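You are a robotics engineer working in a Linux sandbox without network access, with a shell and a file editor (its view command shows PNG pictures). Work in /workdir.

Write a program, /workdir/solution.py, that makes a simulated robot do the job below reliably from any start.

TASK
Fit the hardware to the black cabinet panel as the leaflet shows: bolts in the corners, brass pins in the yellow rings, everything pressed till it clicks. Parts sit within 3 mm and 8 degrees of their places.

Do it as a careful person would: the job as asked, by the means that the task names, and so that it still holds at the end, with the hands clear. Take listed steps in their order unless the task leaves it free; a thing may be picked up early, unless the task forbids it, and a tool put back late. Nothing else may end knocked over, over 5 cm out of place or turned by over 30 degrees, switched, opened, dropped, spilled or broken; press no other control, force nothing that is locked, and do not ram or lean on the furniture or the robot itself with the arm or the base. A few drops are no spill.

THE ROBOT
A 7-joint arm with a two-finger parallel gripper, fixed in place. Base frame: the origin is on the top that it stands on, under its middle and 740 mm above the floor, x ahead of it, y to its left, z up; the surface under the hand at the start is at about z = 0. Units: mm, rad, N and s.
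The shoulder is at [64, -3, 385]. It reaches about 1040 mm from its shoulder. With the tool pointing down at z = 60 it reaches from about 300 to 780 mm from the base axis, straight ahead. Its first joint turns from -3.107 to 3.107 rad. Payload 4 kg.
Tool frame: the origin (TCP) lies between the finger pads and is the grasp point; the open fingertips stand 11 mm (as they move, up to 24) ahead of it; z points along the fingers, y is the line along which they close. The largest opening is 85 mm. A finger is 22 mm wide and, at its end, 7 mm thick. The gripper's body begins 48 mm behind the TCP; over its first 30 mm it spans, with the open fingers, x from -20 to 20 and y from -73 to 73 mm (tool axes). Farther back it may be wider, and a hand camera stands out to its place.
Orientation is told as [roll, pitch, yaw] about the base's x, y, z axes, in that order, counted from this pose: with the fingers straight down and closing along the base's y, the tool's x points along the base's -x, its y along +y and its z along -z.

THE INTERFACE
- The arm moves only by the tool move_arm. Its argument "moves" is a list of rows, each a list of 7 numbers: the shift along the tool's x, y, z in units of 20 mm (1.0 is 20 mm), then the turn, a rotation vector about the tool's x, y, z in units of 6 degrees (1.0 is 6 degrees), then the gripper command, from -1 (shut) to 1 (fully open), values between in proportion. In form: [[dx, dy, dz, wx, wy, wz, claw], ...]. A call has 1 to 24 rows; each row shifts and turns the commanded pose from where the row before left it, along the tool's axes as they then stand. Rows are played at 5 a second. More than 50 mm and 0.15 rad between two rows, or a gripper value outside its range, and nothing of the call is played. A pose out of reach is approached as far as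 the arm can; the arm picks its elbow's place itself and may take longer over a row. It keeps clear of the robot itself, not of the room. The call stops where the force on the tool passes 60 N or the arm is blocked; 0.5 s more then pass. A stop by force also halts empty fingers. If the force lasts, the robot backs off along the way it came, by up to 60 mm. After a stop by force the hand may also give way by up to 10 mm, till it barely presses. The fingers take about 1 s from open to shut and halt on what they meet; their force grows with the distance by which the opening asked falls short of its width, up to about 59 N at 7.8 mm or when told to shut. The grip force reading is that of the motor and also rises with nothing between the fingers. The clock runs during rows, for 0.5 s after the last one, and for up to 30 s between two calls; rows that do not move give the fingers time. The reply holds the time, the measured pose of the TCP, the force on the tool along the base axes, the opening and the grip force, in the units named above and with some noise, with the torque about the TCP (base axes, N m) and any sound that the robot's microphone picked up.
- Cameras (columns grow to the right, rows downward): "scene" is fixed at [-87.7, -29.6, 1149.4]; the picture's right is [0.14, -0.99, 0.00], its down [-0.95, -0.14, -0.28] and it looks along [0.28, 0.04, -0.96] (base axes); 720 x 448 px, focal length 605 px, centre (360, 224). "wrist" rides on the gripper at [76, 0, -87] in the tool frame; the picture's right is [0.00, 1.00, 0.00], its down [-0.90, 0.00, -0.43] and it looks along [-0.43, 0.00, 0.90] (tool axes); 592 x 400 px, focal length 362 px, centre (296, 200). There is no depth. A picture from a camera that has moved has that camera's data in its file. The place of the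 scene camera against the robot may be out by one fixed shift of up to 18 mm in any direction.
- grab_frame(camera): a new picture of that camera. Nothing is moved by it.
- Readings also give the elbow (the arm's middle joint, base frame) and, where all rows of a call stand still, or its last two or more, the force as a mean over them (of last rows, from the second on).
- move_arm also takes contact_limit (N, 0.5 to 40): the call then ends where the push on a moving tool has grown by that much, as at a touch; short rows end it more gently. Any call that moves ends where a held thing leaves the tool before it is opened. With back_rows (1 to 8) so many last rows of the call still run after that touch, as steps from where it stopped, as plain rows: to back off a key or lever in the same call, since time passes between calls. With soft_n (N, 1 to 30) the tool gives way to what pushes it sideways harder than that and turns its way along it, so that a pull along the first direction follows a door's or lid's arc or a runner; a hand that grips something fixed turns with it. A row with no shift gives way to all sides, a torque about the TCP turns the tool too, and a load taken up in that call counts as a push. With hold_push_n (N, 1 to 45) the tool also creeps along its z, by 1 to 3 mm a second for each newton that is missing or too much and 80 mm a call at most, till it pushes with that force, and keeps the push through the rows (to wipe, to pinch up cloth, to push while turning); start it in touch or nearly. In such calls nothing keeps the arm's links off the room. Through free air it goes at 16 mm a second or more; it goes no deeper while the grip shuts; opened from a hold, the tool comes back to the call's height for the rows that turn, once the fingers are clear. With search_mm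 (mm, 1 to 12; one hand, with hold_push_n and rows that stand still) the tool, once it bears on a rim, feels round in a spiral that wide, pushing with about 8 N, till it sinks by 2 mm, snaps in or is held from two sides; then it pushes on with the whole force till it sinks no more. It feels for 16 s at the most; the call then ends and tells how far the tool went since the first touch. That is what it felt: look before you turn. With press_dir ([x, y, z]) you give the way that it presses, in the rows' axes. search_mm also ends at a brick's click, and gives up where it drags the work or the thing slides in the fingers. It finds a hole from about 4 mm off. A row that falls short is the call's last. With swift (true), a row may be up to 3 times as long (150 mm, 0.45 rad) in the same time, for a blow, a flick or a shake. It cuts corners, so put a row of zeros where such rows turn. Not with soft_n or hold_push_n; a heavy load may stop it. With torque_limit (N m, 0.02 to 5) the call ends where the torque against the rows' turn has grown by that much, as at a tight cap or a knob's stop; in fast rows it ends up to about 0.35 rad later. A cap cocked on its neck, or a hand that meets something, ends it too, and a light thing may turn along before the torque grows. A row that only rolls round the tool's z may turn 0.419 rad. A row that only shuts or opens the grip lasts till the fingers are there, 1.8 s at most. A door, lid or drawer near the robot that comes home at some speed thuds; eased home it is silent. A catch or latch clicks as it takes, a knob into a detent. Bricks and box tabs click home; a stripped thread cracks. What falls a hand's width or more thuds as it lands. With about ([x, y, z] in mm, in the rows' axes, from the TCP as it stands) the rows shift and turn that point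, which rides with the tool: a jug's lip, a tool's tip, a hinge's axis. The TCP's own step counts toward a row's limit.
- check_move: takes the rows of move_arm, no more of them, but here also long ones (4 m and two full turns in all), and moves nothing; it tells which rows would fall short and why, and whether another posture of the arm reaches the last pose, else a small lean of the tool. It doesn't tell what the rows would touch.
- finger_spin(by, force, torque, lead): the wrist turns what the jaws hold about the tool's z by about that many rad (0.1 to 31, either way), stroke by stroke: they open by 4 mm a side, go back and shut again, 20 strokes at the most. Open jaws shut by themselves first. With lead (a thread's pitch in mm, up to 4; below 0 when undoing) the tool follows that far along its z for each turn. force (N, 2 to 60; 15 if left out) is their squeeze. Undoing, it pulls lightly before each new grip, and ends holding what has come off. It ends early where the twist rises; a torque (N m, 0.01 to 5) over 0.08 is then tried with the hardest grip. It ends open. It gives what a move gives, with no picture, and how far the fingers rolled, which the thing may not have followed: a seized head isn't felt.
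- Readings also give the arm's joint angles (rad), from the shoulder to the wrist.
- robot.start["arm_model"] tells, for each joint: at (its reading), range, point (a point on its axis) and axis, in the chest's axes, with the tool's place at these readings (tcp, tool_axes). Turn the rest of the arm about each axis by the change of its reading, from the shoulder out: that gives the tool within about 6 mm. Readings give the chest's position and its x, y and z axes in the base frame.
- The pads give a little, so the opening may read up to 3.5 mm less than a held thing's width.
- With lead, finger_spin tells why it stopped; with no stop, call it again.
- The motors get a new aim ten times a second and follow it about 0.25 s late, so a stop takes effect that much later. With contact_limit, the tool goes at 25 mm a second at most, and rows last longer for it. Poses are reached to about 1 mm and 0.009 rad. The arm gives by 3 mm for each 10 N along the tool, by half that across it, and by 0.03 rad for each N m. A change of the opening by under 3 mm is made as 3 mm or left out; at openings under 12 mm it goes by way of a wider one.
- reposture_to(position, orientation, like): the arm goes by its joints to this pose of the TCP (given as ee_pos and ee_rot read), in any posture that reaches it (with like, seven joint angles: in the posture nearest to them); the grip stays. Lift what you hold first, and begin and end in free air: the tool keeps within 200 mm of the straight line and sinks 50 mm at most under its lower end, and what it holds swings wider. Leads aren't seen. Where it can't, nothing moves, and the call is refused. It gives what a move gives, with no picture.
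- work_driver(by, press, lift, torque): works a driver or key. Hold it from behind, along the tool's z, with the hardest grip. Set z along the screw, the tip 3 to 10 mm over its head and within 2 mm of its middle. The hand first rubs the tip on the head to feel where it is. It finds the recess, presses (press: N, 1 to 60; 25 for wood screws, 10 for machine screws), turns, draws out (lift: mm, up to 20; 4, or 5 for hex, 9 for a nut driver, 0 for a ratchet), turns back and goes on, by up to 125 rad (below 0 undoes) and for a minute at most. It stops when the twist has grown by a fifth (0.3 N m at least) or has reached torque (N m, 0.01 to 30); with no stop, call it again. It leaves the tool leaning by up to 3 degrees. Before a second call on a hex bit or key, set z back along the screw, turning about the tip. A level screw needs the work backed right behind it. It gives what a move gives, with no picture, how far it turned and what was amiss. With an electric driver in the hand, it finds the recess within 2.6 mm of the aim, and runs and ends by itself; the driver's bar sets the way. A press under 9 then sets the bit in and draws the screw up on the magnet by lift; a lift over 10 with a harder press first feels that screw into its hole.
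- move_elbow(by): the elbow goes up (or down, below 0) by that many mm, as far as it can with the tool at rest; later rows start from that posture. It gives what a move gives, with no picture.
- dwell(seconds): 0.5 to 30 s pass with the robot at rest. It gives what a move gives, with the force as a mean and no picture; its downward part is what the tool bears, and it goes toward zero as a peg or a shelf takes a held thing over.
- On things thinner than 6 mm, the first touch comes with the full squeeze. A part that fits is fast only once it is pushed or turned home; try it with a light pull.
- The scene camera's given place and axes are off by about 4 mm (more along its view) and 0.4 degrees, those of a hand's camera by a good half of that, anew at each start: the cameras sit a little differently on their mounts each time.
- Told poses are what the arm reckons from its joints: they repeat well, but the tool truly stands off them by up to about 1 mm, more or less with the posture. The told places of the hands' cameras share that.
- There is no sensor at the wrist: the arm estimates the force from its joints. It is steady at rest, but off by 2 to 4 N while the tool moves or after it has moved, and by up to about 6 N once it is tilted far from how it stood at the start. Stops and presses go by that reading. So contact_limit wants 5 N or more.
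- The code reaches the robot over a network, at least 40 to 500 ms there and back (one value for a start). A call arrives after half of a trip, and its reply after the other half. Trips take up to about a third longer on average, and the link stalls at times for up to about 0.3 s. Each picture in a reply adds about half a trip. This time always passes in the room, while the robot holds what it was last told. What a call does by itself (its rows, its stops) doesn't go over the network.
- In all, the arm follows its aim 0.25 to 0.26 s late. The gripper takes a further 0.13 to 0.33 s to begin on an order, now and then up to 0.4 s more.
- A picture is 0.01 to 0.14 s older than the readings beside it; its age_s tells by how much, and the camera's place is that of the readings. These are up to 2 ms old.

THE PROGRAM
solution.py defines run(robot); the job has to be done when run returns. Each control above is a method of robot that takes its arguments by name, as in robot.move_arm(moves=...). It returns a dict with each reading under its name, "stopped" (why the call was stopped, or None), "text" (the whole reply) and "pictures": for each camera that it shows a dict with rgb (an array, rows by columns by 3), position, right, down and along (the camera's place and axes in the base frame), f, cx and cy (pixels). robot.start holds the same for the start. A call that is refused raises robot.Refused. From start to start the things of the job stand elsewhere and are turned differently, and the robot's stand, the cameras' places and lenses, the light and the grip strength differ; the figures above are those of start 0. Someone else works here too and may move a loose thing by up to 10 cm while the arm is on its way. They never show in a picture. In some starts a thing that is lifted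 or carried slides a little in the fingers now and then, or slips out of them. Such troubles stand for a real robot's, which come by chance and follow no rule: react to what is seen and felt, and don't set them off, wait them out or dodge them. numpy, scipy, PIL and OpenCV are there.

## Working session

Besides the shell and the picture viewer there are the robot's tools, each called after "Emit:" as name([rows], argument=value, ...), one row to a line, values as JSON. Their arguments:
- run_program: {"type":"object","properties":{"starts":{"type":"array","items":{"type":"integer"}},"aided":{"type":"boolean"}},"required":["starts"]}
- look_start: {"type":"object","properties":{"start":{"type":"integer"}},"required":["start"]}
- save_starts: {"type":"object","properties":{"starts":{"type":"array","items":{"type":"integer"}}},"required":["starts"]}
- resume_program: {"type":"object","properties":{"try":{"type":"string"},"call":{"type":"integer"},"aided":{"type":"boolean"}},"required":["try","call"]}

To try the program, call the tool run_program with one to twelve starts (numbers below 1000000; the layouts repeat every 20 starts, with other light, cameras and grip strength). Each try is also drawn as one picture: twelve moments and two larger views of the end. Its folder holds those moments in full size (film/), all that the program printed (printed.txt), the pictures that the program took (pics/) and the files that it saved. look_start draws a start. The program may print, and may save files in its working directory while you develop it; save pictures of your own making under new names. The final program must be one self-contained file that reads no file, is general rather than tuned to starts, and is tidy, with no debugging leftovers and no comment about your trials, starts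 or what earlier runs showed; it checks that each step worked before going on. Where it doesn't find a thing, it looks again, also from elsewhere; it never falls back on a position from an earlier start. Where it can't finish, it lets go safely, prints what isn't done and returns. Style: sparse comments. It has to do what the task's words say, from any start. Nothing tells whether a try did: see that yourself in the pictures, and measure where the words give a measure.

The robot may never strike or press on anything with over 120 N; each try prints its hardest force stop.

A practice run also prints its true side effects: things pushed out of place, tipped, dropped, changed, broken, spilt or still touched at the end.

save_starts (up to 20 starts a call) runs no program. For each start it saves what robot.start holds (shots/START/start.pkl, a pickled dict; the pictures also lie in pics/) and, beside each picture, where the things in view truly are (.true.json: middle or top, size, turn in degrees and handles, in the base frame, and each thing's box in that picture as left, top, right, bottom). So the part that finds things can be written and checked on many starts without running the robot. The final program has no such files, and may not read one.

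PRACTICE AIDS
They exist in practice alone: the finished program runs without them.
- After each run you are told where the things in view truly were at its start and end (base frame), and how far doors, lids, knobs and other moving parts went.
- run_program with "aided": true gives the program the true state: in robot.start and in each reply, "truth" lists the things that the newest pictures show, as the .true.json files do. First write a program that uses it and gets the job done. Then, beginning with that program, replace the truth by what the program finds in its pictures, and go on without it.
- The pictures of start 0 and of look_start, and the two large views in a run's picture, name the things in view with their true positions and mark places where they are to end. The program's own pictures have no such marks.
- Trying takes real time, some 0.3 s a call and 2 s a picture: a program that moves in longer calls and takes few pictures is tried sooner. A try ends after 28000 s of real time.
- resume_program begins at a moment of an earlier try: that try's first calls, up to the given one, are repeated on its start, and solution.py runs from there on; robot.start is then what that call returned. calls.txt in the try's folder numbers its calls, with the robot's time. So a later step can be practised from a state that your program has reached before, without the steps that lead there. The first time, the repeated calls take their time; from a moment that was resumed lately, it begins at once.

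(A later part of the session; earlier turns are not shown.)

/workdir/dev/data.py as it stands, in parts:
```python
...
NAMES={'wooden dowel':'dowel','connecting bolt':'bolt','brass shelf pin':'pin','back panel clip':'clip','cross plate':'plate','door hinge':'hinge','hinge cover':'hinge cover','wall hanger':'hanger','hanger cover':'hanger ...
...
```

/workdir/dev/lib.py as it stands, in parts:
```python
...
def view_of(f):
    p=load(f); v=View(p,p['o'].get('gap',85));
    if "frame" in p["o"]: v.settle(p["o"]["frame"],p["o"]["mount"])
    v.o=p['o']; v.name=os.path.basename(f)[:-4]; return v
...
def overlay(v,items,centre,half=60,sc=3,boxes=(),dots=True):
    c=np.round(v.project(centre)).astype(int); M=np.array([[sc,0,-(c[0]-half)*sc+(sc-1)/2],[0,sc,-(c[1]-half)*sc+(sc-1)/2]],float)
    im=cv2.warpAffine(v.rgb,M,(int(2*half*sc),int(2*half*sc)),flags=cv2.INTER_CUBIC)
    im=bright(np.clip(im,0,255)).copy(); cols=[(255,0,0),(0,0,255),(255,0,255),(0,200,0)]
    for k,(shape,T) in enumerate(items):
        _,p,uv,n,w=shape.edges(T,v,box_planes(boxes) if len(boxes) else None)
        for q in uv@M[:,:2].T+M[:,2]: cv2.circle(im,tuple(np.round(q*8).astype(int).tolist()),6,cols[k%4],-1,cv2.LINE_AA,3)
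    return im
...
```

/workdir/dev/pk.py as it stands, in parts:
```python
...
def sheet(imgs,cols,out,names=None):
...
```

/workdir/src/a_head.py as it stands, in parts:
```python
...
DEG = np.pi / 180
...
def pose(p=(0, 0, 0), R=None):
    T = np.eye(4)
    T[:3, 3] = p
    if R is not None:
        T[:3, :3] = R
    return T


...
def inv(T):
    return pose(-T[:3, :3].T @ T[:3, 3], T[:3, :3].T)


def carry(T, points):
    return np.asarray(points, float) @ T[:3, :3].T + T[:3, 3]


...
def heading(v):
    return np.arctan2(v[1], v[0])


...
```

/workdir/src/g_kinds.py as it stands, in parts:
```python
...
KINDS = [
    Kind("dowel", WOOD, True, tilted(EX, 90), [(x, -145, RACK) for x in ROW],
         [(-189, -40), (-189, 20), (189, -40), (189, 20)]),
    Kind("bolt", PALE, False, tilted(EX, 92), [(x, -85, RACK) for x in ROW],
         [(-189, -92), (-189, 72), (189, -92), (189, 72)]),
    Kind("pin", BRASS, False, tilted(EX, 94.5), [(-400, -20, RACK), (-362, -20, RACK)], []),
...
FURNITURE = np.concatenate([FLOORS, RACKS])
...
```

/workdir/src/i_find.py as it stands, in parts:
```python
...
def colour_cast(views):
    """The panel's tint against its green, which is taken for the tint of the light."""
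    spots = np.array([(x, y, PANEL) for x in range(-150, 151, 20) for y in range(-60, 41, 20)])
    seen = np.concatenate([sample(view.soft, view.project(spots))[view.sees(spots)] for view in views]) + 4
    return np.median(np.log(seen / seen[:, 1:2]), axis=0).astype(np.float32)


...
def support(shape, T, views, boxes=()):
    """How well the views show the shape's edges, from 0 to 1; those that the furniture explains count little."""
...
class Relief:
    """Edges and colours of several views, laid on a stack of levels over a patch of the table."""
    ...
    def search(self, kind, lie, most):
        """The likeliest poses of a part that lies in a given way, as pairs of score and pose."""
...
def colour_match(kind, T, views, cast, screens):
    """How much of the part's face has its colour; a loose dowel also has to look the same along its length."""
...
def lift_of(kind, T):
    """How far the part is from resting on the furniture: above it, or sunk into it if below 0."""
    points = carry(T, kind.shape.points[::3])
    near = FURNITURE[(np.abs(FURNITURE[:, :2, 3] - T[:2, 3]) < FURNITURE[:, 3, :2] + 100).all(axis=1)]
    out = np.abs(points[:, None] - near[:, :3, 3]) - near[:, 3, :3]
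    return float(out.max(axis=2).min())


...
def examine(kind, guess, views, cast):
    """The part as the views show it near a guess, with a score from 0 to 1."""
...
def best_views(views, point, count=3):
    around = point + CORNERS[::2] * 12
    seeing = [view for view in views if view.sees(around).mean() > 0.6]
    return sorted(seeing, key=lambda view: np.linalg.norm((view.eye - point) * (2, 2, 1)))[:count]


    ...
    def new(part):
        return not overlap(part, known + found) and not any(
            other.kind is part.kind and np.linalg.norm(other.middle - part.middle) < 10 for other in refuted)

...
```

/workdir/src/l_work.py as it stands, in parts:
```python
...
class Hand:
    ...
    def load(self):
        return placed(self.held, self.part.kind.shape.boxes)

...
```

```bash
cd /workdir; cat mk.sh; for f in dev/common.py dev/lib.py dev/drop.py dev/ov.py dev/lg.sh dev/edit.py dev/both.sh dev/t_shove.py; do echo "--- $f"; cat $f; done; ls runs | tail -30; du -sh runs; df -h /workdir | tail -1
```

```text
#!/bin/sh
cd /workdir && cat src/[a-z]_*.py "$@" > solution.py
--- dev/common.py


import pickle,time,os
np.set_printoptions(suppress=True,precision=1,linewidth=160,floatmode='fixed')
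def extra(o):
    return [l for l in o['text'].split('\n') if l.split(':')[0] not in ('mean force','time','ee_pos','ee_rot','force','ft_torque','finger_gap','grip_force','joint angles','elbow','chest position','chest axes',"joints allow a turn about the tool's z of",'stops so far')]
LOG=open('log.txt','w')
def log(*a): print(*a,file=LOG,flush=True)
def sh(a,tag):
    o=a.reply
    log(tag,o['time'],np.round(a.T[:3,3],1),'err',np.round(a.T[:3,3]-a.aim[:3,3],1),round(apart(a.T,a.aim)[1],3),'F',np.round(a.force,1),'gap',o['finger_gap'],o['grip_force'],o['stopped'] or '',extra(o) or '')
COUNT=[0]; TAG=['c']
def _look(a):
    o=a.robot.grab_frame(camera='wrist'); o.update(T=a.T,gap=a.gap,q=a.q,frame=a.frame,mount=a.mount)
    name=f'{TAG[0]}{COUNT[0]:03d}'; COUNT[0]+=1
    pickle.dump(o,open(f'{name}.pkl','wb'))
    v=View(o['pictures']['wrist'],a.gap).settle(a.frame,a.mount); v.name=name; v.truth=o.get('truth'); v.frame=a.frame; return v
Arm.look=_look
def keep(view,items,centre):
    pickle.dump(([(next(n for n,x in SHAPES.items() if x is s),T) for s,T in items],centre),open(view.name+'.ov','wb'))
_read=Arm.read
def _r(a,reply):
    _read(a,reply)
    if 'text' in reply and COUNT[0] and extra(reply): log('   !',reply['time'],np.round(a.T[:3,3],1),np.round(a.force),[e[:150] for e in extra(reply)])
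    return reply
Arm.read=_r
_rep=Arm.reposture
def _p(a,q):
    q0=a.q; r=_rep(a,q)
    if not r or np.abs(a.q-q).max()>0.2 or np.abs(q0-q).max()>1.5: log('   reposture',np.round(q0,1),q,r,a.q)
    return r
Arm.reposture=_p
NAMES={'wooden dowel':'dowel','connecting bolt':'bolt','brass shelf pin':'pin','back panel clip':'clip','cross plate':'plate','door hinge':'hinge','hinge cover':'hinge cover','wall hanger':'hanger','hanger cover':'hanger cover'}
def truth_near(view,kind,point):
    T=[(carry(inv(view.frame),t['centre']),t['tilt'],t['yaw']-heading(view.frame[:,0])/DEG) for t in view.truth or [] if NAMES.get(t['name'])==kind.name]
    return min(T,key=lambda t:np.linalg.norm(t[0]-point),default=None)
_loc=Bench.locate
def _l(b,part):
    m,s,n=part.middle,part.score,COUNT[0]; r=_loc(b,part)
    log('locate',part.kind.name,m,'%.2f'%s,'->',r,part.middle,'%.2f'%part.score,'tilt %.0f'%(np.arccos(part.T[2,2])/DEG),'views',n,COUNT[0]-1); return r
Bench.locate=_l
def lean_of(T): return np.arccos(np.clip(-T[2,2],-1,1))/DEG*(1 if T[2,0]>-0.01 else -1)
def truth_off(view,kind,place):
    p=carry(place,kind.shape.middle); t=truth_near(view,kind,p)
    return t and '%s tilt %d yaw %d'%(t[0]-p,t[1],t[2])
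--- dev/lib.py
import glob,sys,os,pickle,time
sys.path.insert(0,'/workdir/dev')
from pk import *
for _f in sorted(glob.glob('/workdir/src/[a-z]_*.py')): exec(compile(open(_f).read(),_f,'exec'))
np.set_printoptions(suppress=True,precision=2,linewidth=160)
def view_of(f):
    p=load(f); v=View(p,p['o'].get('gap',85));
    if "frame" in p["o"]: v.settle(p["o"]["frame"],p["o"]["mount"])
    v.o=p['o']; v.name=os.path.basename(f)[:-4]; return v
def show(img,out='/tmp/a.png',sc=1):
    img=np.clip(img,0,255).astype(np.uint8)
    if sc!=1: img=cv2.resize(img,None,fx=sc,fy=sc,interpolation=cv2.INTER_CUBIC)
    Image.fromarray(img).save(out)
def overlay(v,items,centre,half=60,sc=3,boxes=(),dots=True):
    c=np.round(v.project(centre)).astype(int); M=np.array([[sc,0,-(c[0]-half)*sc+(sc-1)/2],[0,sc,-(c[1]-half)*sc+(sc-1)/2]],float)
    im=cv2.warpAffine(v.rgb,M,(int(2*half*sc),int(2*half*sc)),flags=cv2.INTER_CUBIC)
    im=bright(np.clip(im,0,255)).copy(); cols=[(255,0,0),(0,0,255),(255,0,255),(0,200,0)]
    for k,(shape,T) in enumerate(items):
        _,p,uv,n,w=shape.edges(T,v,box_planes(boxes) if len(boxes) else None)
        for q in uv@M[:,:2].T+M[:,2]: cv2.circle(im,tuple(np.round(q*8).astype(int).tolist()),6,cols[k%4],-1,cv2.LINE_AA,3)
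    return im
PIN.places=[flat(0,y,PANEL) for y in (-93,66)]
--- dev/drop.py


ONLY=None; DROPS=1
_rng=np.random.default_rng(int(time.time()*1000)%100000+os.getpid())
_pick=Hand.pick; _left={}
def _dp(h,part,grasp):
    _pick(h,part,grasp)
    key=(part.kind.name,sum(p.fitted for p in h.bench.parts))
    _left.setdefault(key,DROPS if part.kind.name not in ('dowel','bolt') or _rng.random()<0.5 else 0)
    if _left[key]<=0: return
    _left[key]-=1; arm=h.arm; place=part.kind.places[_rng.integers(len(part.kind.places))]
    for _ in range(40):
        t=_rng.uniform(0.1,0.95); p=part.middle*(1-t)+place[:3,3]*t+np.append(_rng.normal(0,25,2),0); p[2]=_rng.uniform(90,190)
        T=pose(p,turn(EZ*_rng.normal(0,0.6))@turn(np.append(_rng.normal(0,0.35,2),0))@arm.T[:3,:3])
        if arm.kin.strain(T)<0.6 and T[2,2]<-0.5 and clearance(placed(T,np.concatenate([hand_boxes(arm.gap),h.load])),h.bench.obstacles(part))>15: break
    else: return
    arm.travel(T,h.bench.obstacles(part),h.load)
    log('DROP',part.kind.name,p); arm.holding=None; arm.grip(min(arm.gap+25,85))
    raise Trouble('dropped on purpose')
Hand.pick=_dp
_due=Job.due
def _d(j,given_up):
    return _due(j,list(given_up)+[(k.name,n) for k in KINDS for n in range(4) if ONLY and k.name not in ONLY])
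Job.due=_d
--- dev/ov.py
from lib import *
# usage: ov.py RUN cols scale half name...
d=glob.glob('/workdir/runs/'+sys.argv[1])[-1]; cols,sc,half=int(sys.argv[2]),float(sys.argv[3]),int(sys.argv[4]); I=[];N=[]
for n in sys.argv[5:]:
    v=view_of(f'{d}/{n.rstrip("-")}.pkl')
    if os.path.exists(f'{d}/{n.rstrip("-")}.ov') and half:
        items,c=pickle.load(open(f'{d}/{n.rstrip("-")}.ov','rb')); I.append(overlay(v,[] if n.endswith('-') else [(SHAPES[s],T) for s,T in items],c,half,sc))
    else: I.append(cv2.resize(bright(v.rgb),None,fx=2*half*sc/400 if half else sc,fy=2*half*sc/400 if half else sc,interpolation=cv2.INTER_AREA))
    N.append(n)
sheet(I,cols,'/tmp/a.png',N)
--- dev/lg.sh
#!/bin/sh
# lg.sh RUNGLOB FROM-PATTERN N [width]
f=$(ls -d /workdir/runs/$1 | tail -1)/log.txt
grep -v '    push\|^slack\|^gripped\|reposture' $f | sed -n "/$2/,\$p" | head -$3 | sed 's/  */ /g' | cut -c1-${4:-150}
--- dev/edit.py
def sub(f,a,b,n=1):
    s=open('/workdir/src/'+f).read(); assert s.count(a)>=1,(f,a); open('/workdir/src/'+f,'w').write(s.replace(a,b) if n==0 else s.replace(a,b,n))
def cut(f,a,b,new):
    s=open('/workdir/src/'+f).read(); i=s.index(a); j=s.index(b,i) if b else len(s); open('/workdir/src/'+f,'w').write(s[:i]+new+s[j:])
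--- dev/both.sh
export OMP_NUM_THREADS=1; (python3 $1 200 201 202 203 204 205 206 207 208 209 > /tmp/o1 2>&1 &  python3 $1 210 211 212 213 214 215 216 217 218 219 > /tmp/o2 2>&1; wait); cat /tmp/o1 /tmp/o2
--- dev/t_shove.py
from t_plan import *
parts,kin,fixed=scene('215')
part=min(parts,key=lambda p:np.linalg.norm(p.middle[:2]-(-225,-16)))
pl=Planner(kin,np.concatenate([fixed]+[p.boxes for p in parts if p is not part])); t=time.time()
s=pl.shove(part.kind,part.T); print(part.middle,s[0][:3,3],lean(s[0]),s[1],time.time()-t)
T=shifted(part.T,s[1]-3*unit(s[1])); print(pl.direct(part.kind,T,part.kind.places[0])[0],pl.staged(part.kind,T,part.kind.places[0])[0])
pl=Planner(kin,fixed)
for name,lies in (('hinge',tilted(EX,172)+tilted(EY,77)),('plate',tilted(EX,180,90)+tilted(EY,163)),('hinge cover',tilted(EY,180,90)),('hanger',tilted(EY,180,90)),('hanger cover',tilted(EY,180,90)+tilted(EX,90)),('clip',tilted(EY,180,90)+tilted(EX,90)),('bolt',tilted(EX,92,180))):
    kind=K[name]
    for lie in lies:
        T=kind.resting(lie,20,0,PANEL,0.7); t=time.time()
        c=pl.direct(kind,T,kind.places[0])[0]; c2=pl.staged(kind,T,kind.places[0])[0]; g,rest=pl.tumbled(kind,T)
        print(name,'tilt %.0f'%(np.arccos(T[2,2])/DEG),'direct %.1f staged %.1f'%(c,c2),g and 'w %.0f lean %d -> %d tilt %.0f drop %.0f'%(g.width,lean(g.tool),lean(rest@g.G),np.arccos(rest[2,2])/DEG,carry(rest,kind.shape.corners)[:,2].min()-PANEL),'%.0fs'%(time.time()-t))
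019_start211
019_start212
019_start213
019_start214
019_start215
019_start216
019_start217
019_start218
019_start219
020_start220
020_start225
021_start227
022_start240
022_start241
022_start243
022_start244
023_start261
023_start262
023_start265
023_start266
023_start269
023_start270
023_start275
023_start278
024_start282
024_start287
024_start288
024_start289
024_start291
024_start299
6.2G	runs
/dev/vda        252G  7.7G   74G  10% /
```

```bash
cd /workdir; dev/lg.sh '024_start282' '===== hanger cover' 60 200; python dev/ov.py 024_start282 3 0.85 0 c167 c168 c169 c170 c171 c292
```

```text
===== hanger cover [135.0 66.0] 1569.5 cpu 78
locate hanger cover [-280.1 75.0 25.5] 0.74 -> True [-280.0 75.4 25.7] 0.72 tilt 1 views 161 162
plan hanger cover [-280.0 75.4 25.7] 1.4 inf
pick hanger cover w 42/51 lean 1 cost 1.1 seen 0.74 of 0.72 moved [ 0.0 -0.1 -0.1] 0.3 deg c163
 ! 1585.7 [-126.5 127.9 114.0] [-1.0 1.0 -2.0] ['stopped in row 6: the held thing left the tool; the commanded pose is now the measured one']
TROUBLE the part has shifted in the fingers
found [('hanger cover', [-252, 107, 47], 0.3)]
locate hanger cover [-251.8 106.8 47.0] 0.30 -> False [-251.8 106.8 47.0] 0.30 tilt 50 views 168 169
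found [('hanger cover', [-242, 108, 41], 0.21)]
locate hanger cover [-242.0 107.6 40.8] 0.21 -> False [-242.0 107.6 40.8] 0.21 tilt 94 views 170 171
found []
found [('hanger cover', [136, 66, 52], 0.48)]
locate hanger cover [135.9 65.7 51.5] 0.48 -> True [135.0 68.5 51.6] 0.40 tilt 6 views 190 191
missing []
locate hanger cover [135.0 68.5 51.6] 0.40 -> False [135.0 68.5 51.6] 0.40 tilt 6 views 192 193
TROUBLE the part is not where it was
found [('hanger cover', [-41, 82, 43], 0.39)]
locate hanger cover [-41.0 82.5 43.2] 0.39 -> False [-41.0 82.5 43.2] 0.39 tilt 177 views 198 199
found [('hanger cover', [-33, 122, 59], 0.36)]
locate hanger cover [-32.7 121.9 59.5] 0.36 -> False [-32.7 121.9 59.5] 0.36 tilt 88 views 200 201
found [('hanger cover', [-8, 122, 57], 0.31)]
locate hanger cover [ -7.8 121.8 56.5] 0.31 -> False [ -7.8 121.8 56.5] 0.31 tilt 92 views 202 203
found [('hanger cover', [0, 121, 70], 0.31)]
locate hanger cover [ -0.2 121.1 69.7] 0.31 -> False [ -0.2 121.1 69.7] 0.31 tilt 91 views 222 223
found [('hanger cover', [-267, 136, 26], 0.27)]
locate hanger cover [-267.2 135.9 25.6] 0.27 -> False [-267.2 135.9 25.6] 0.27 tilt 10 views 224 225
found [('hanger cover', [13, 90, 43], 0.22)]
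locate hanger cover [12.6 90.1 43.0] 0.22 -> False [12.6 90.1 43.0] 0.22 tilt 0 views 226 227
found [('hanger cover', [-588, -137, 31], 0.36)]
locate hanger cover [-587.7 -137.3 30.9] 0.36 -> False [-587.7 -137.3 30.9] 0.36 tilt 80 views 262 263
found [('hanger cover', [-611, -90, 8], 0.33)]
locate hanger cover [-611.3 -89.9 8.0] 0.33 -> False [-611.3 -89.9 8.0] 0.33 tilt 0 views 264 265
found [('hanger cover', [-611, -34, 12], 0.32)]
locate hanger cover [-610.9 -33.8 12.2] 0.32 -> False [-610.9 -33.8 12.2] 0.32 tilt 7 views 266 267
missing ['hanger cover']
===== check 2079.7 cpu 208
stands dowel 0.68 [-0.3 0.0 0.9] tilt 0.9 truth [ 0.7 0.5 -0.0] tilt 0 yaw 238 c268
stands dowel 0.69 [0.0 0.5 3.5] tilt 0.8 truth [ 0.7 0.5 -0.0] tilt 0 yaw 224 c269
stands dowel 0.63 [-0.1 0.0 1.3] tilt 0.1 truth [ 0.7 0.2 -0.0] tilt 0 yaw 267 c272
stands dowel 0.67 [-0.4 0.2 1.3] tilt 0.4 truth [ 0.7 0.2 -0.0] tilt 180 yaw 47 c271
stands bolt 0.57 [-0.1 0.3 -0.1] tilt 0.8 truth [0.7 0.5 0.7] tilt 0 yaw 178 c268
stands bolt 0.57 [ 0.2 -0.5 -0.4] tilt 0.9 truth [0.8 0.5 0.7] tilt 0 yaw 163 c269
stands bolt 0.60 [-0.1 0.1 0.3] tilt 0.6 truth [ 0.7 0.2 -0.3] tilt 0 yaw 211 c272
stands bolt 0.62 [-0.6 0.3 3.1] tilt 1.1 truth [ 0.8 0.2 -0.3] tilt 0 yaw -45 c271
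stands pin 0.57 [-0.0 0.6 2.3] tilt 0.6 truth [0.7 0.3 0.5] tilt 0 yaw 224 c273
stands pin 0.59 [ 0.0 -0.5 2.4] tilt 0.8 truth [0.8 0.3 0.5] tilt 0 yaw 29 c270
stands clip 0.67 [-0.2 0.0 -0.0] tilt 1.4 truth [0.8 0.4 0.4] tilt 0 yaw 180 c269
stands clip 0.66 [ 0.1 -0.0 0.2] tilt 0.7 truth [0.8 0.3 0.4] tilt 0 yaw 0 c270
stands hinge cover 0.75 [-1.9 -0.4 2.5] tilt 4.5 truth [0.7 0.4 0.6] tilt 0 yaw 0 c268
stands hinge cover 0.76 [-0.6 -0.4 1.2] tilt 2.3 truth [0.7 0.2 0.6] tilt 0 yaw 0 c272
stands hanger 0.75 [ 0.1 -0.9 5.4] tilt 3.7 truth [ 0.8 0.8 -0.3] tilt 0 yaw 0 c271
===== hanger cover [135.0 66.0] 2094.6 cpu 209
found [('hanger cover', [-273, 115, 32], 0.52)]
missing []
locate hanger cover [-272.7 115.4 31.9] 0.52 -> False [-272.7 115.4 31.9] 0.52 tilt 17 views 292 293
TROUBLE the part is not where it was
found [('hanger cover', [-97, 128, 68], 0.23)]
locate hanger cover [-97.5 128.3 67.8] 0.23 -> False [-97.5 128.3 67.8] 0.23 tilt 102 views 298 299
found []
found [('hanger cover', [-268, 135, 26], 0.28)]
```

View /tmp/a.png

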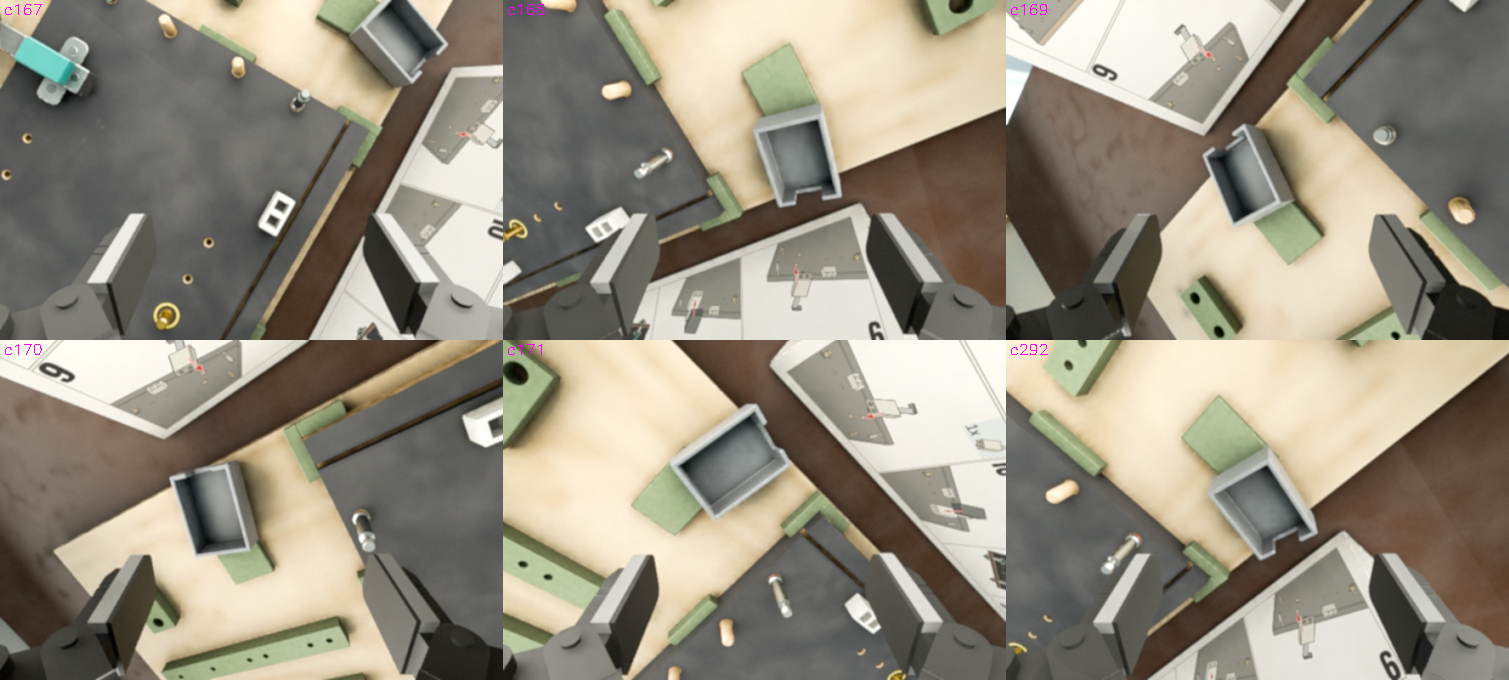

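```bash
cd /workdir; cat dev/t_search.py dev/data.py dev/t_plan.py dev/pk.py; ls runs/019_start219 | head -50
```

```text
from data import *
TR=pickle.load(open('/workdir/dev/truth.pkl','rb'))
def load_run(d):
    d=glob.glob('/workdir/runs/01[89]_start'+d)[0]
    V,_,P=survey(d); V0=[view_of(f) for f in sorted(glob.glob(d+'/c[0-9]*.pkl'))]
    V0=[v.settle(P,V[0].o['mount']) for v in V0]; cast=colour_cast(V0); leaf=find_leaflet(V0)
    return d,[v.ignore(leaf).ignore(placed(inv(P),ROBOT_STAND)) for v in V],TR[d],cast,P,leaf
if __name__=='__main__':
  for d in sys.argv[1:]:
    d,V,T,cast,P,leaf=load_run(d); t=time.time(); line=d[-3:]
    F=discover(V,cast,(-560,-280),(540,230),{k:len(k.homes) for k in KINDS},[])
    pickle.dump([(p.kind.name,p.T,p.score) for p in F]+[('P',P,0),('leaf',leaf,0)],open(d+'/found.pk','wb'))
    for kind in KINDS:
        tr=[x for x in T if x[0]==kind.name]; out=[]; G=[p for p in F if p.kind is kind]
        for x in tr:
            r=[p for p in G if np.linalg.norm((p.middle-x[1])[:2])<7]
            if r:
                p=r[0]; G.remove(p); e=np.linalg.norm(p.middle-x[1]); ti=np.arccos(p.T[2,2])/DEG; dt=min(abs(ti-x[3]),abs(180-ti-x[3]) if kind.name=='dowel' else 99)
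                if (p.score<0.5 and x[3]>0) or e>3.3 or dt>5: out.append('%.2f'%p.score+(' e%.1f'%e if e>3.3 else '')+(' t%.0f/%d'%(ti,x[3]) if dt>5 or x[3] else '')+',')
            else: out.append('MISS%s'%x[1].round())
        out+=['F%.2f%s'%(p.score,p.middle.round()) for p in G]
        if out: line+=' | '+kind.name+' '+' '.join(out)
    print(line,'%.0fs'%(time.time()-t),flush=True)
from lib import *
NAMES={'wooden dowel':'dowel','connecting bolt':'bolt','brass shelf pin':'pin','back panel clip':'clip','cross plate':'plate','door hinge':'hinge','hinge cover':'hinge cover','wall hanger':'hanger','hanger cover':'hanger cover'}
def survey(d):
    V=[view_of(f) for f in sorted(glob.glob(d+'/s[0-9]*.pkl'))]
    if 'frame' in V[0].o: P=V[0].o['frame']
    else:
        P,M,_=pickle.load(open('/tmp/cal.pkl','rb'))[d]; V=[v.settle(P,M) for v in V]
    T=[]
    for v in V:
        for o in v.o.get('truth',[]):
            if o['name'] in NAMES:
                p=carry(inv(P),o['centre'])
                if not any(np.linalg.norm(p-t[1])<1.5 for t in T): T.append((NAMES[o['name']],p,o['yaw']-heading(P[:,0])/DEG,o['tilt']))
    return V,T,P
from data import *
K={k.name:k for k in KINDS}
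st=pickle.load(open(sorted(glob.glob('/workdir/shots/*/start.pkl'))[0],'rb'))
def scene(d):
    d=glob.glob('/workdir/runs/01[89]_start'+d)[0]; F=pickle.load(open(d+'/found.pk','rb')); P,leaf=F[-2][1],F[-1][1]
    parts=[Part(K[n],T,s) for n,T,s in F[:-2]]; kin=Kinematics(st); kin.frame=P
    return parts,kin,np.concatenate([FURNITURE,WALL,leaf,placed(inv(P),ROBOT_STAND)])
lean=lambda T:int(round(np.arccos(np.clip(-T[2,2],-1,1))/DEG))*(1 if T[2,0]>-0.01 else -1)
if __name__=='__main__':
  for d in sys.argv[1:]:
    parts,kin,fixed=scene(d); t=time.time(); line=d
    for kind in KINDS:
        line+=' '+kind.name[:2]+kind.name[6:8].strip()+':'
        todo=[p for p in parts if p.kind is kind]
        for place in kind.places:
            opts=[]
            for part in todo:
                pl=Planner(kin,np.concatenate([fixed]+[p.boxes for p in parts if p is not part]))
                c,g=pl.direct(kind,part.T,place); s=' %.1f'%c if g else ' '
                if g is not None:
                    a,b=lean(g.tool),lean(pl.seat(kind,place,g.G,g.width)[1]@g.G)
                    if abs(a)>26 or abs(b)>26: s+='(%d,%d)'%(a,b)
                if c>4.5:
                    c2,g,T=pl.staged(kind,part.T,place); s+='>%.1f'%c2; c=min(c,c2)
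                    if g is None: s+=str(np.round(part.middle).astype(int)).replace(' ','_')
                    elif apart(g.tool,g.T@g.G)[1]>0.01 or g.width not in [h.width for h in HOLDS[kind.name]]: s+='r%.0f/%.0f'%(g.width,apart(g.tool,g.T@g.G)[1]/DEG)
                opts.append((c,s,part))
            if not opts: continue
            c,s,part=min(opts,key=lambda o:o[0]); todo.remove(part); line+=s
            part.T=place
    print(line,'%.0fs'%(time.time()-t),flush=True)
import pickle,numpy as np,cv2,sys,glob,os
from PIL import Image
def load(f):
    o=pickle.load(open(f,'rb')); p=list(o['pictures'].values())[0]; p['o']=o; return p
def bright(rgb,g=0.75):
    a=rgb.astype(np.float32); hi=np.percentile(a,99.7); return (np.clip(a/hi,0,1)**g*255).astype(np.uint8)
def sheet(imgs,cols,out,names=None):
    h=max(i.shape[0] for i in imgs); w=max(i.shape[1] for i in imgs)
    W=np.zeros((h*((len(imgs)+cols-1)//cols),w*cols,3),np.uint8)
    for k,i in enumerate(imgs):
        if i.ndim==2: i=np.dstack([i]*3)
        i=np.ascontiguousarray(i)
        if names: cv2.putText(i,str(names[k]),(3,14),0,0.5,(255,0,255),1)
        W[(k//cols)*h:(k//cols)*h+i.shape[0],(k%cols)*w:(k%cols)*w+i.shape[1]]=i
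    Image.fromarray(W).save(out)
if __name__=='__main__':
    d,cols,sc,half=sys.argv[1],int(sys.argv[2]),float(sys.argv[3]),int(sys.argv[4])
    I=[];N=[]
    for pat in sys.argv[5:]:
        for f in sorted(glob.glob(f'{d}/{pat}.pkl')):
            r=load(f)['rgb']
            if half: r=r[max(0,200-half):200+half,max(0,296-half):296+half]
            I.append(cv2.resize(bright(r),None,fx=sc,fy=sc,interpolation=cv2.INTER_CUBIC)); N.append(os.path.basename(f)[:-4])
    sheet(I,cols,'/tmp/a.png',N)
c000.pkl
c001.pkl
c002.pkl
c003.pkl
c004.pkl
c005.pkl
calls.txt
film
film.png
found.pk
log.txt
pics
printed.txt
s006.pkl
s007.pkl
s008.pkl
s009.pkl
s010.pkl
s011.pkl
s012.pkl
s013.pkl
s014.pkl
s015.pkl
s016.pkl
s017.pkl
s018.pkl
s019.pkl
s020.pkl
s021.pkl
solution.py
```

```bash
cd /workdir; cat > dev/t_v.py <<'E'
from data import *
# usage: t_v.py RUN x y z half scale cols [maxn] [from] : crops of the views that see a point
d=glob.glob('/workdir/runs/'+sys.argv[1])[-1]; p=np.array(list(map(float,sys.argv[2:5]))); half,sc,cols=int(sys.argv[5]),float(sys.argv[6]),int(sys.argv[7])
n=int(sys.argv[8]) if len(sys.argv)>8 else 6; first=int(sys.argv[9]) if len(sys.argv)>9 else 6; last=int(sys.argv[10]) if len(sys.argv)>10 else 9999
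out=[]
for f in sorted(glob.glob(d+'/[cs][0-9]*.pkl'),key=lambda f:int(os.path.basename(f)[1:-4]))[first:last]:
    o=pickle.load(open(f,'rb')); pic=o['pictures']['wrist']
    eye=carry(inv(o['frame']),pic['position']); q=carry(o['frame'],p)-pic['position']; z=q@pic['along']
    if z>0 and abs(q@pic['right']/z)<0.75 and -0.5<q@pic['down']/z<0.4: out.append((np.linalg.norm(eye-p),f))
V=[view_of(f) for _,f in sorted(out)[:n]]
sheet([overlay(v,[],p,half,sc) for v in V],cols,'/tmp/a.png',[v.name for v in V])
for v in V[:1]:
    for t in v.o.get('truth') or []:
        c=carry(inv(v.o['frame']),t['centre'])
        if np.linalg.norm(c-p)<40: print(t['name'],c,t['tilt'],t['yaw']-heading(v.o['frame'][:,0])/DEG)
E
python dev/t_v.py 024_start299 441 -112 17 70 2.5 4 4 6 26
```

```text
cross plate [ 440.84 -111.37   16.93] 51 125.92102006774309
```

View /tmp/a.png

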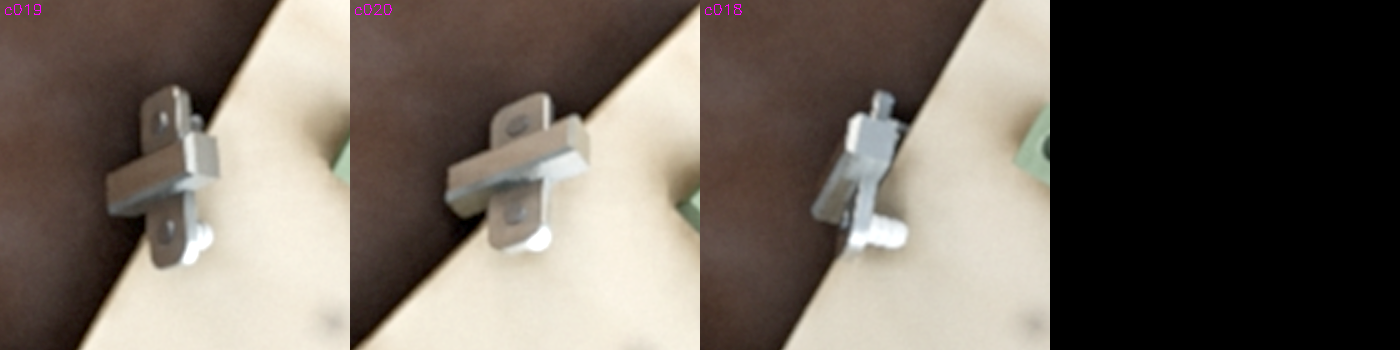

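```bash
cd /workdir; cat > dev/t_p.py <<'E'
from data import *
K={k.name:k for k in KINDS}
d=glob.glob('/workdir/runs/024_start299')[-1]
V0=[view_of(f'{d}/c{n:03d}.pkl') for n in range(6,24)]; cast=colour_cast(V0)
p=np.array([440.84,-111.37,16.93]); kind=K['plate']; V=best_views(V0,p); print([v.name for v in V])
t=time.time(); rel=Relief(V0,cast,(330,-220),(540,0))
G=[g for lie in kind.all_lies for g in rel.search(kind,lie,30)]
G.sort(key=lambda g:-g[0])
print(len(G),time.time()-t)
for n,(s,T) in enumerate(G):
    m=carry(T,kind.shape.middle)
    if np.linalg.norm(m-p)<12 and n<400:
        e=examine(kind,T,V,cast); print(n,'%.2f'%s,m,'tilt %.0f'%(np.arccos(T[2,2])/DEG),'-> %.2f'%e.score,e.middle,'%.0f'%(np.arccos(e.T[2,2])/DEG),'sup %.2f col %.2f lift %.1f'%(support(kind.shape,e.T,V),colour_match(kind,e.T,V,cast,FURNITURE),lift_of(kind,e.T)))
rng=np.random.default_rng(0); R=Rotation.random(600,random_state=0).as_matrix(); out=[]
for r in R:
    if abs(np.arccos(r[2,2])/DEG-51)<15:
        e=examine(kind,pose(p-r@kind.shape.middle,r),V,cast); out.append(e)
out.sort(key=lambda e:-support(kind.shape,e.T,V))
for e in out[:4]: print('%.2f'%e.score,e.middle,'%.0f'%(np.arccos(e.T[2,2])/DEG),'sup %.2f col %.2f lift %.1f'%(support(kind.shape,e.T,V),colour_match(kind,e.T,V,cast,FURNITURE),lift_of(kind,e.T)))
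sheet([overlay(v,[(kind.shape,out[0].T)],p,60,3) for v in V],3,'/tmp/a.png')
E
python dev/t_p.py
```

```text
['c019', 'c020', 'c018']
522 2.2343497276306152
0.37 [ 441.62 -110.92   17.41] 52 sup 0.60 col 0.37 lift 0.6
0.36 [ 441.57 -110.87   17.52] 51 sup 0.60 col 0.34 lift 0.4
0.36 [ 441.56 -110.87   17.46] 51 sup 0.60 col 0.35 lift 0.4
0.36 [ 441.56 -110.89   17.42] 51 sup 0.60 col 0.35 lift 0.5
```

```bash
cd /workdir; python dev/t_v.py 024_start288 -380 44 30 45 3.3 5 5 6; cp /tmp/a.png /tmp/b.png;  python dev/t_v.py 024_start289 27 -144 20 60 2.5 5 5 6; python -c "
from PIL import Image
a,b=Image.open('/tmp/b.png'),Image.open('/tmp/a.png'); c=Image.new('RGB',(max(a.width,b.width),a.height+b.height)); c.paste(a,(0,0)); c.paste(b,(0,a.height)); c.save('/tmp/a.png')"; dev/lg.sh 024_start288 '===== pin' 22 170; dev/lg.sh 024_start289 '===== pin' 24 170
```

```text
brass shelf pin [-380.86   43.91   25.99] 30 187.051773196452
back panel clip [-341.86   41.94   21.99] 90 -10.94822680354801
brass shelf pin [  26.4  -144.03   20.05] 95 125.0161230526805
===== pin [ 0.0 -93.0] 772.4 cpu 65
locate pin [-420.4 -101.0 19.8] 0.53 -> True [-420.5 -101.7 19.8] 0.52 tilt 94 views 110 111
plan pin [-420.5 -101.7 19.8] inf 7.3
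pick pin w 8/17 lean 0 cost 3.2 seen 0.63 of 0.52 moved [-0.3 -0.0 0.0] 0.5 deg c112
 floor rise -0.1 F 8.5 lag 2.5
inhand 0.45>0.58 [-0.3 -0.2 -0.0] [-0.0 0.7 -0.0] truth [-0.1 0.9 0.4] tilt 95 yaw 195 c113
locate pin [ 70.0 -15.4 37.6] 0.52 -> True [ 70.3 -15.2 37.8] 0.46 tilt 95 views 114 115
plan pin [ 70.3 -15.2 37.8] 6.0 7.3
pick pin w 8/17 lean 65 cost 5.4 seen 0.65 of 0.46 moved [-0.3 0.0 -0.0] 0.2 deg c116
 floor rise -0.2 F 7.6 lag 2.6
inhand 0.26>0.41 [-0.7 -0.0 -0.5] [ 0.0 -0.6 -0.0] truth [-0.5 -0.6 -1.0] tilt 1 yaw 76 c117
poke floor 2.3 lean -29 [ 0.7 0.2 11.8] 0.003 [-1.0 2.0 1.0]
entered to 5.3 F 14
stands pin 0.38 [-0.5 -0.4 6.2] tilt 1.4 truth [-0.7 0.2 5.5] tilt 4 yaw 76 c118
press lean -12 [-0.3 0.4 10.7]
 ! 884.3 [ -2.3 -96.4 72.2] [ 1.0 5.0 19.0] ['heard: snap']
===== pin [ 0.0 66.0] 885.3 cpu 68
found []
found [('pin', [-379, 45, 38], 0.56)]
missing []
locate pin [-378.6 45.4 38.2] 0.56 -> False [-378.6 45.4 38.2] 0.56 tilt 11 views 171 172
TROUBLE the part is not where it was
===== pin [ 0.0 -93.0] 719.5 cpu 51
plan pin [-345.3 66.5 19.8] inf 7.3
plan pin [-427.5 35.7 19.9] inf 7.3
locate pin [-427.5 35.7 19.9] 0.56 -> True [-427.3 36.0 19.9] 0.63 tilt 95 views 81 82
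plan pin [-427.3 36.0 19.9] inf 7.3
pick pin w 8/17 lean 0 cost 3.1 seen 0.74 of 0.63 moved [0.0 0.5 0.0] 0.4 deg c083
 floor rise 0.3 F 6.9 lag 2.6
inhand 0.44>0.53 [0.4 0.0 0.2] [-0.0 -0.6 0.0] truth [0.4 0.1 0.1] tilt 94 yaw -74 c084
locate pin [-70.0 -16.1 37.8] 0.63 -> True [-69.6 -16.0 37.8] 0.58 tilt 95 views 85 86
plan pin [-69.6 -16.0 37.8] 6.0 7.3
pick pin w 8/17 lean 65 cost 5.4 seen 0.67 of 0.58 moved [0.1 0.2 0.0] 0.1 deg c087
 floor rise -0.1 F 6.5 lag 3.2
 ! 801.9 [ -2.9 -117.7 165.9] [-2.0 -1.0 -2.0] ['heard: thud', 'stopped in row 15: the held thing left the tool; the commanded pose is now the measured one']
TROUBLE the part has slipped out
found [('pin', [27, -144, 20], 0.55)]
missing []
plan pin [-345.3 66.5 19.8] inf 7.3
plan pin [ 27.1 -144.1 19.8] inf inf
locate pin [-345.3 66.5 19.8] 0.57 -> True [-345.4 66.9 19.9] 0.61 tilt 95 views 92 93
plan pin [-345.4 66.9 19.9] inf 7.3
pick pin w 8/17 lean 0 cost 3.1 seen 0.67 of 0.61 moved [ 0.1 -0.4 0.0] 0.2 deg c094
 floor rise 0.4 F 6.6 lag 2.8
inhand 0.57>0.58 [ 0.0 0.0 -0.0] [-0.0 -0.3 0.0] truth [-0.3 -0.3 0.2] tilt 94 yaw 74 c095
locate pin [-69.7 -13.9 37.9] 0.61 -> True [-69.8 -14.0 37.8] 0.61 tilt 95 views 96 97
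```

View /tmp/a.png

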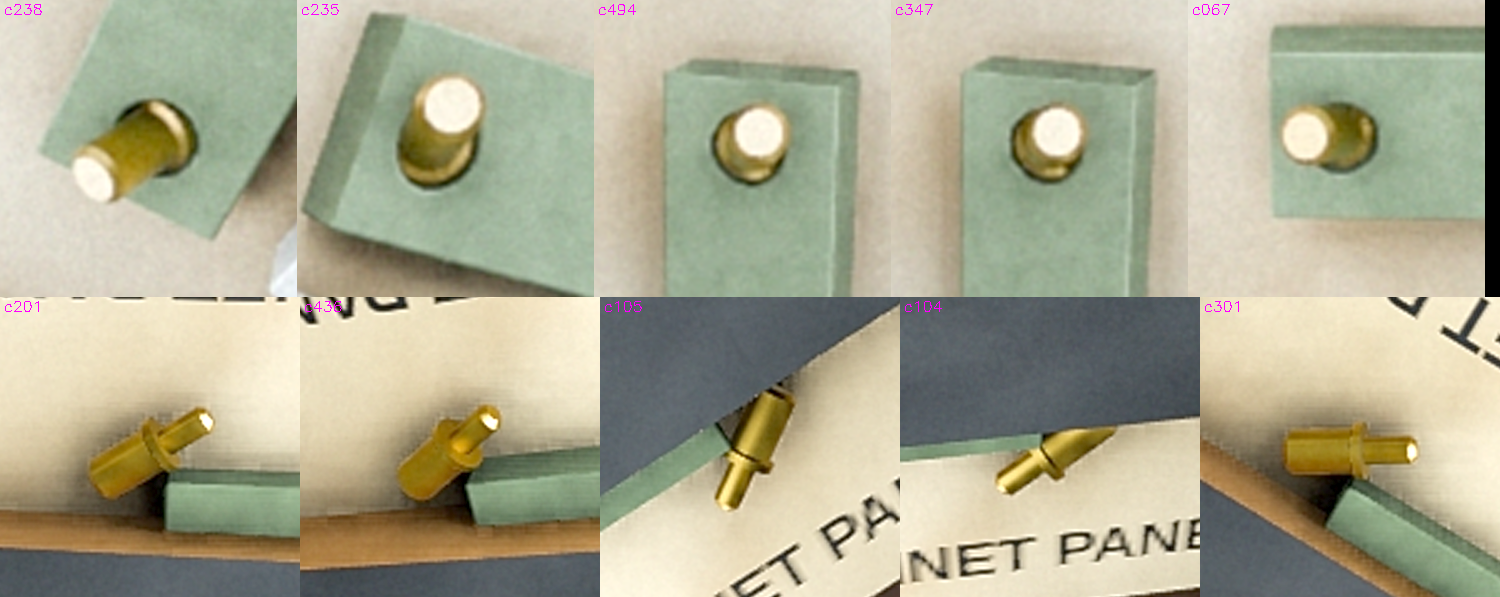

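```bash
cd /workdir; cat > dev/t_odd.py <<'E'
from data import *
# lists the loose, tilted true poses in the saved views
for d in sorted(glob.glob('/workdir/runs/'+sys.argv[1])):
    seen={}
    for f in sorted(glob.glob(d+'/[cs][0-9]*.pkl'))[6:]:
        o=pickle.load(open(f,'rb'))
        if 'frame' not in o: continue
        for t in o.get('truth') or []:
            n=NAMES.get(t['name'])
            if n and n not in ('dowel','bolt','pin','clip') and t['tilt']>8:
                c=carry(inv(o['frame']),t['centre'])
                if c[2]<62: seen.setdefault((n,tuple((c/12).round())),[]).append((c.round().astype(int).tolist(),t['tilt'],os.path.basename(f)[:-4]))
    out=['%s %s t%d %s'%(k[0],*v[0]) for k,v in seen.items() if len(v)>1]
    if out: print(d[-12:],' | '.join(out))
E
python dev/t_odd.py '0[12][0-9]_*'; pip list 2>/dev/null | head -30
```

```text
018_start200 plate [338, -162, 25] t31 s006
018_start201 plate [356, -195, 17] t46 s006
018_start202 plate [374, -198, 17] t47 s006 | hinge [446, -42, 21] t17 s006
018_start204 plate [454, -155, 18] t30 s006
018_start206 plate [399, -207, 10] t31 s018
018_start207 hinge [456, -79, 21] t17 s006
018_start208 plate [456, -23, 21] t90 s006 | hanger [-400, 129, 32] t30 s006
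018_start209 plate [456, -150, 10] t31 s006 | plate [376, -198, 17] t46 s006 | hanger [-434, 158, 18] t90 s006
019_start211 plate [350, -199, 10] t31 s006
019_start213 hanger [-414, 72, 29] t36 s006
019_start215 plate [445, -137, 17] t46 s006 | hanger [-406, 189, 18] t90 s006 | plate [410, -195, 17] t48 s018
019_start216 hanger [-333, 165, 14] t36 s006
019_start217 plate [410, -173, 25] t31 s006
019_start218 plate [462, -34, 10] t31 s006 | plate [353, -138, 25] t32 s006
019_start219 plate [441, -112, 17] t51 s006 | hinge [445, -20, 21] t17 s006 | hanger [-425, 155, 18] t24 s007
020_start220 plate [339, -161, 25] t31 s006
022_start240 plate [338, -163, 25] t31 c006
022_start241 plate [357, -194, 17] t46 c018
022_start244 plate [453, -157, 18] t30 c006
023_start261 plate [356, -195, 17] t46 c006
023_start262 plate [376, -197, 17] t47 c006 | hinge [448, -41, 21] t17 c006 | hinge [-122, -122, 43] t14 c125 | hinge [6, 101, 54] t15 c512 | hinge cover [87, 164, 5] t180 c653 | hinge [-68, 21, 49] t16 c654 | hinge cover [64, 174, 5] t180 c683 | hinge cover [-69, -15, 38] t180 c687 | hinge cover [0, 19, 59] t179 c693 | hinge cover [1, 16, 58] t176 c697 | hinge cover [21, 19, 58] t176 c725 | hinge cover [17, 23, 59] t176 c734
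023_start266 plate [398, -207, 10] t31 c006 | plate [378, -202, 10] t31 c107 | hinge [121, -123, 41] t14 c126
023_start269 plate [456, -150, 10] t31 c006 | plate [376, -198, 17] t46 c006 | hanger [-433, 158, 18] t90 c006
023_start270 hinge [-122, -122, 41] t15 c123
023_start275 plate [411, -193, 17] t48 c006 | plate [446, -135, 17] t46 c006 | plate [445, -125, 17] t50 c138 | plate [414, -189, 17] t50 c158
023_start278 plate [462, -36, 10] t31 c006 | plate [352, -139, 25] t32 c018 | plate [351, -138, 25] t31 c041 | plate [381, 24, 25] t31 c130 | plate [323, 35, 25] t31 c137 | plate [171, -28, 43] t180 c144 | plate [-70, -15, 53] t90 c154 | plate [23, 58, 43] t31 c162
024_start282 plate [376, -197, 17] t47 c006 | hinge [448, -41, 21] t17 c006 | hanger cover [-271, 116, 29] t172 c169
024_start287 hinge [456, -79, 21] t17 c006
024_start288 plate [454, -24, 21] t90 c006 | hanger [-401, 130, 32] t30 c006 | plate [69, -15, 43] t31 c268
024_start289 plate [455, -151, 10] t31 c006 | plate [375, -199, 17] t46 c006 | hanger [-435, 157, 18] t90 c006 | hanger [-2, -15, 47] t36 c285
024_start291 plate [349, -199, 10] t31 c006
024_start299 plate [441, -111, 17] t51 c006 | hinge [446, -19, 21] t17 c006 | hanger [-425, 156, 18] t24 c006 | plate [436, -113, 10] t31 c130 | hanger [-532, 134, 14] t36 c130
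```

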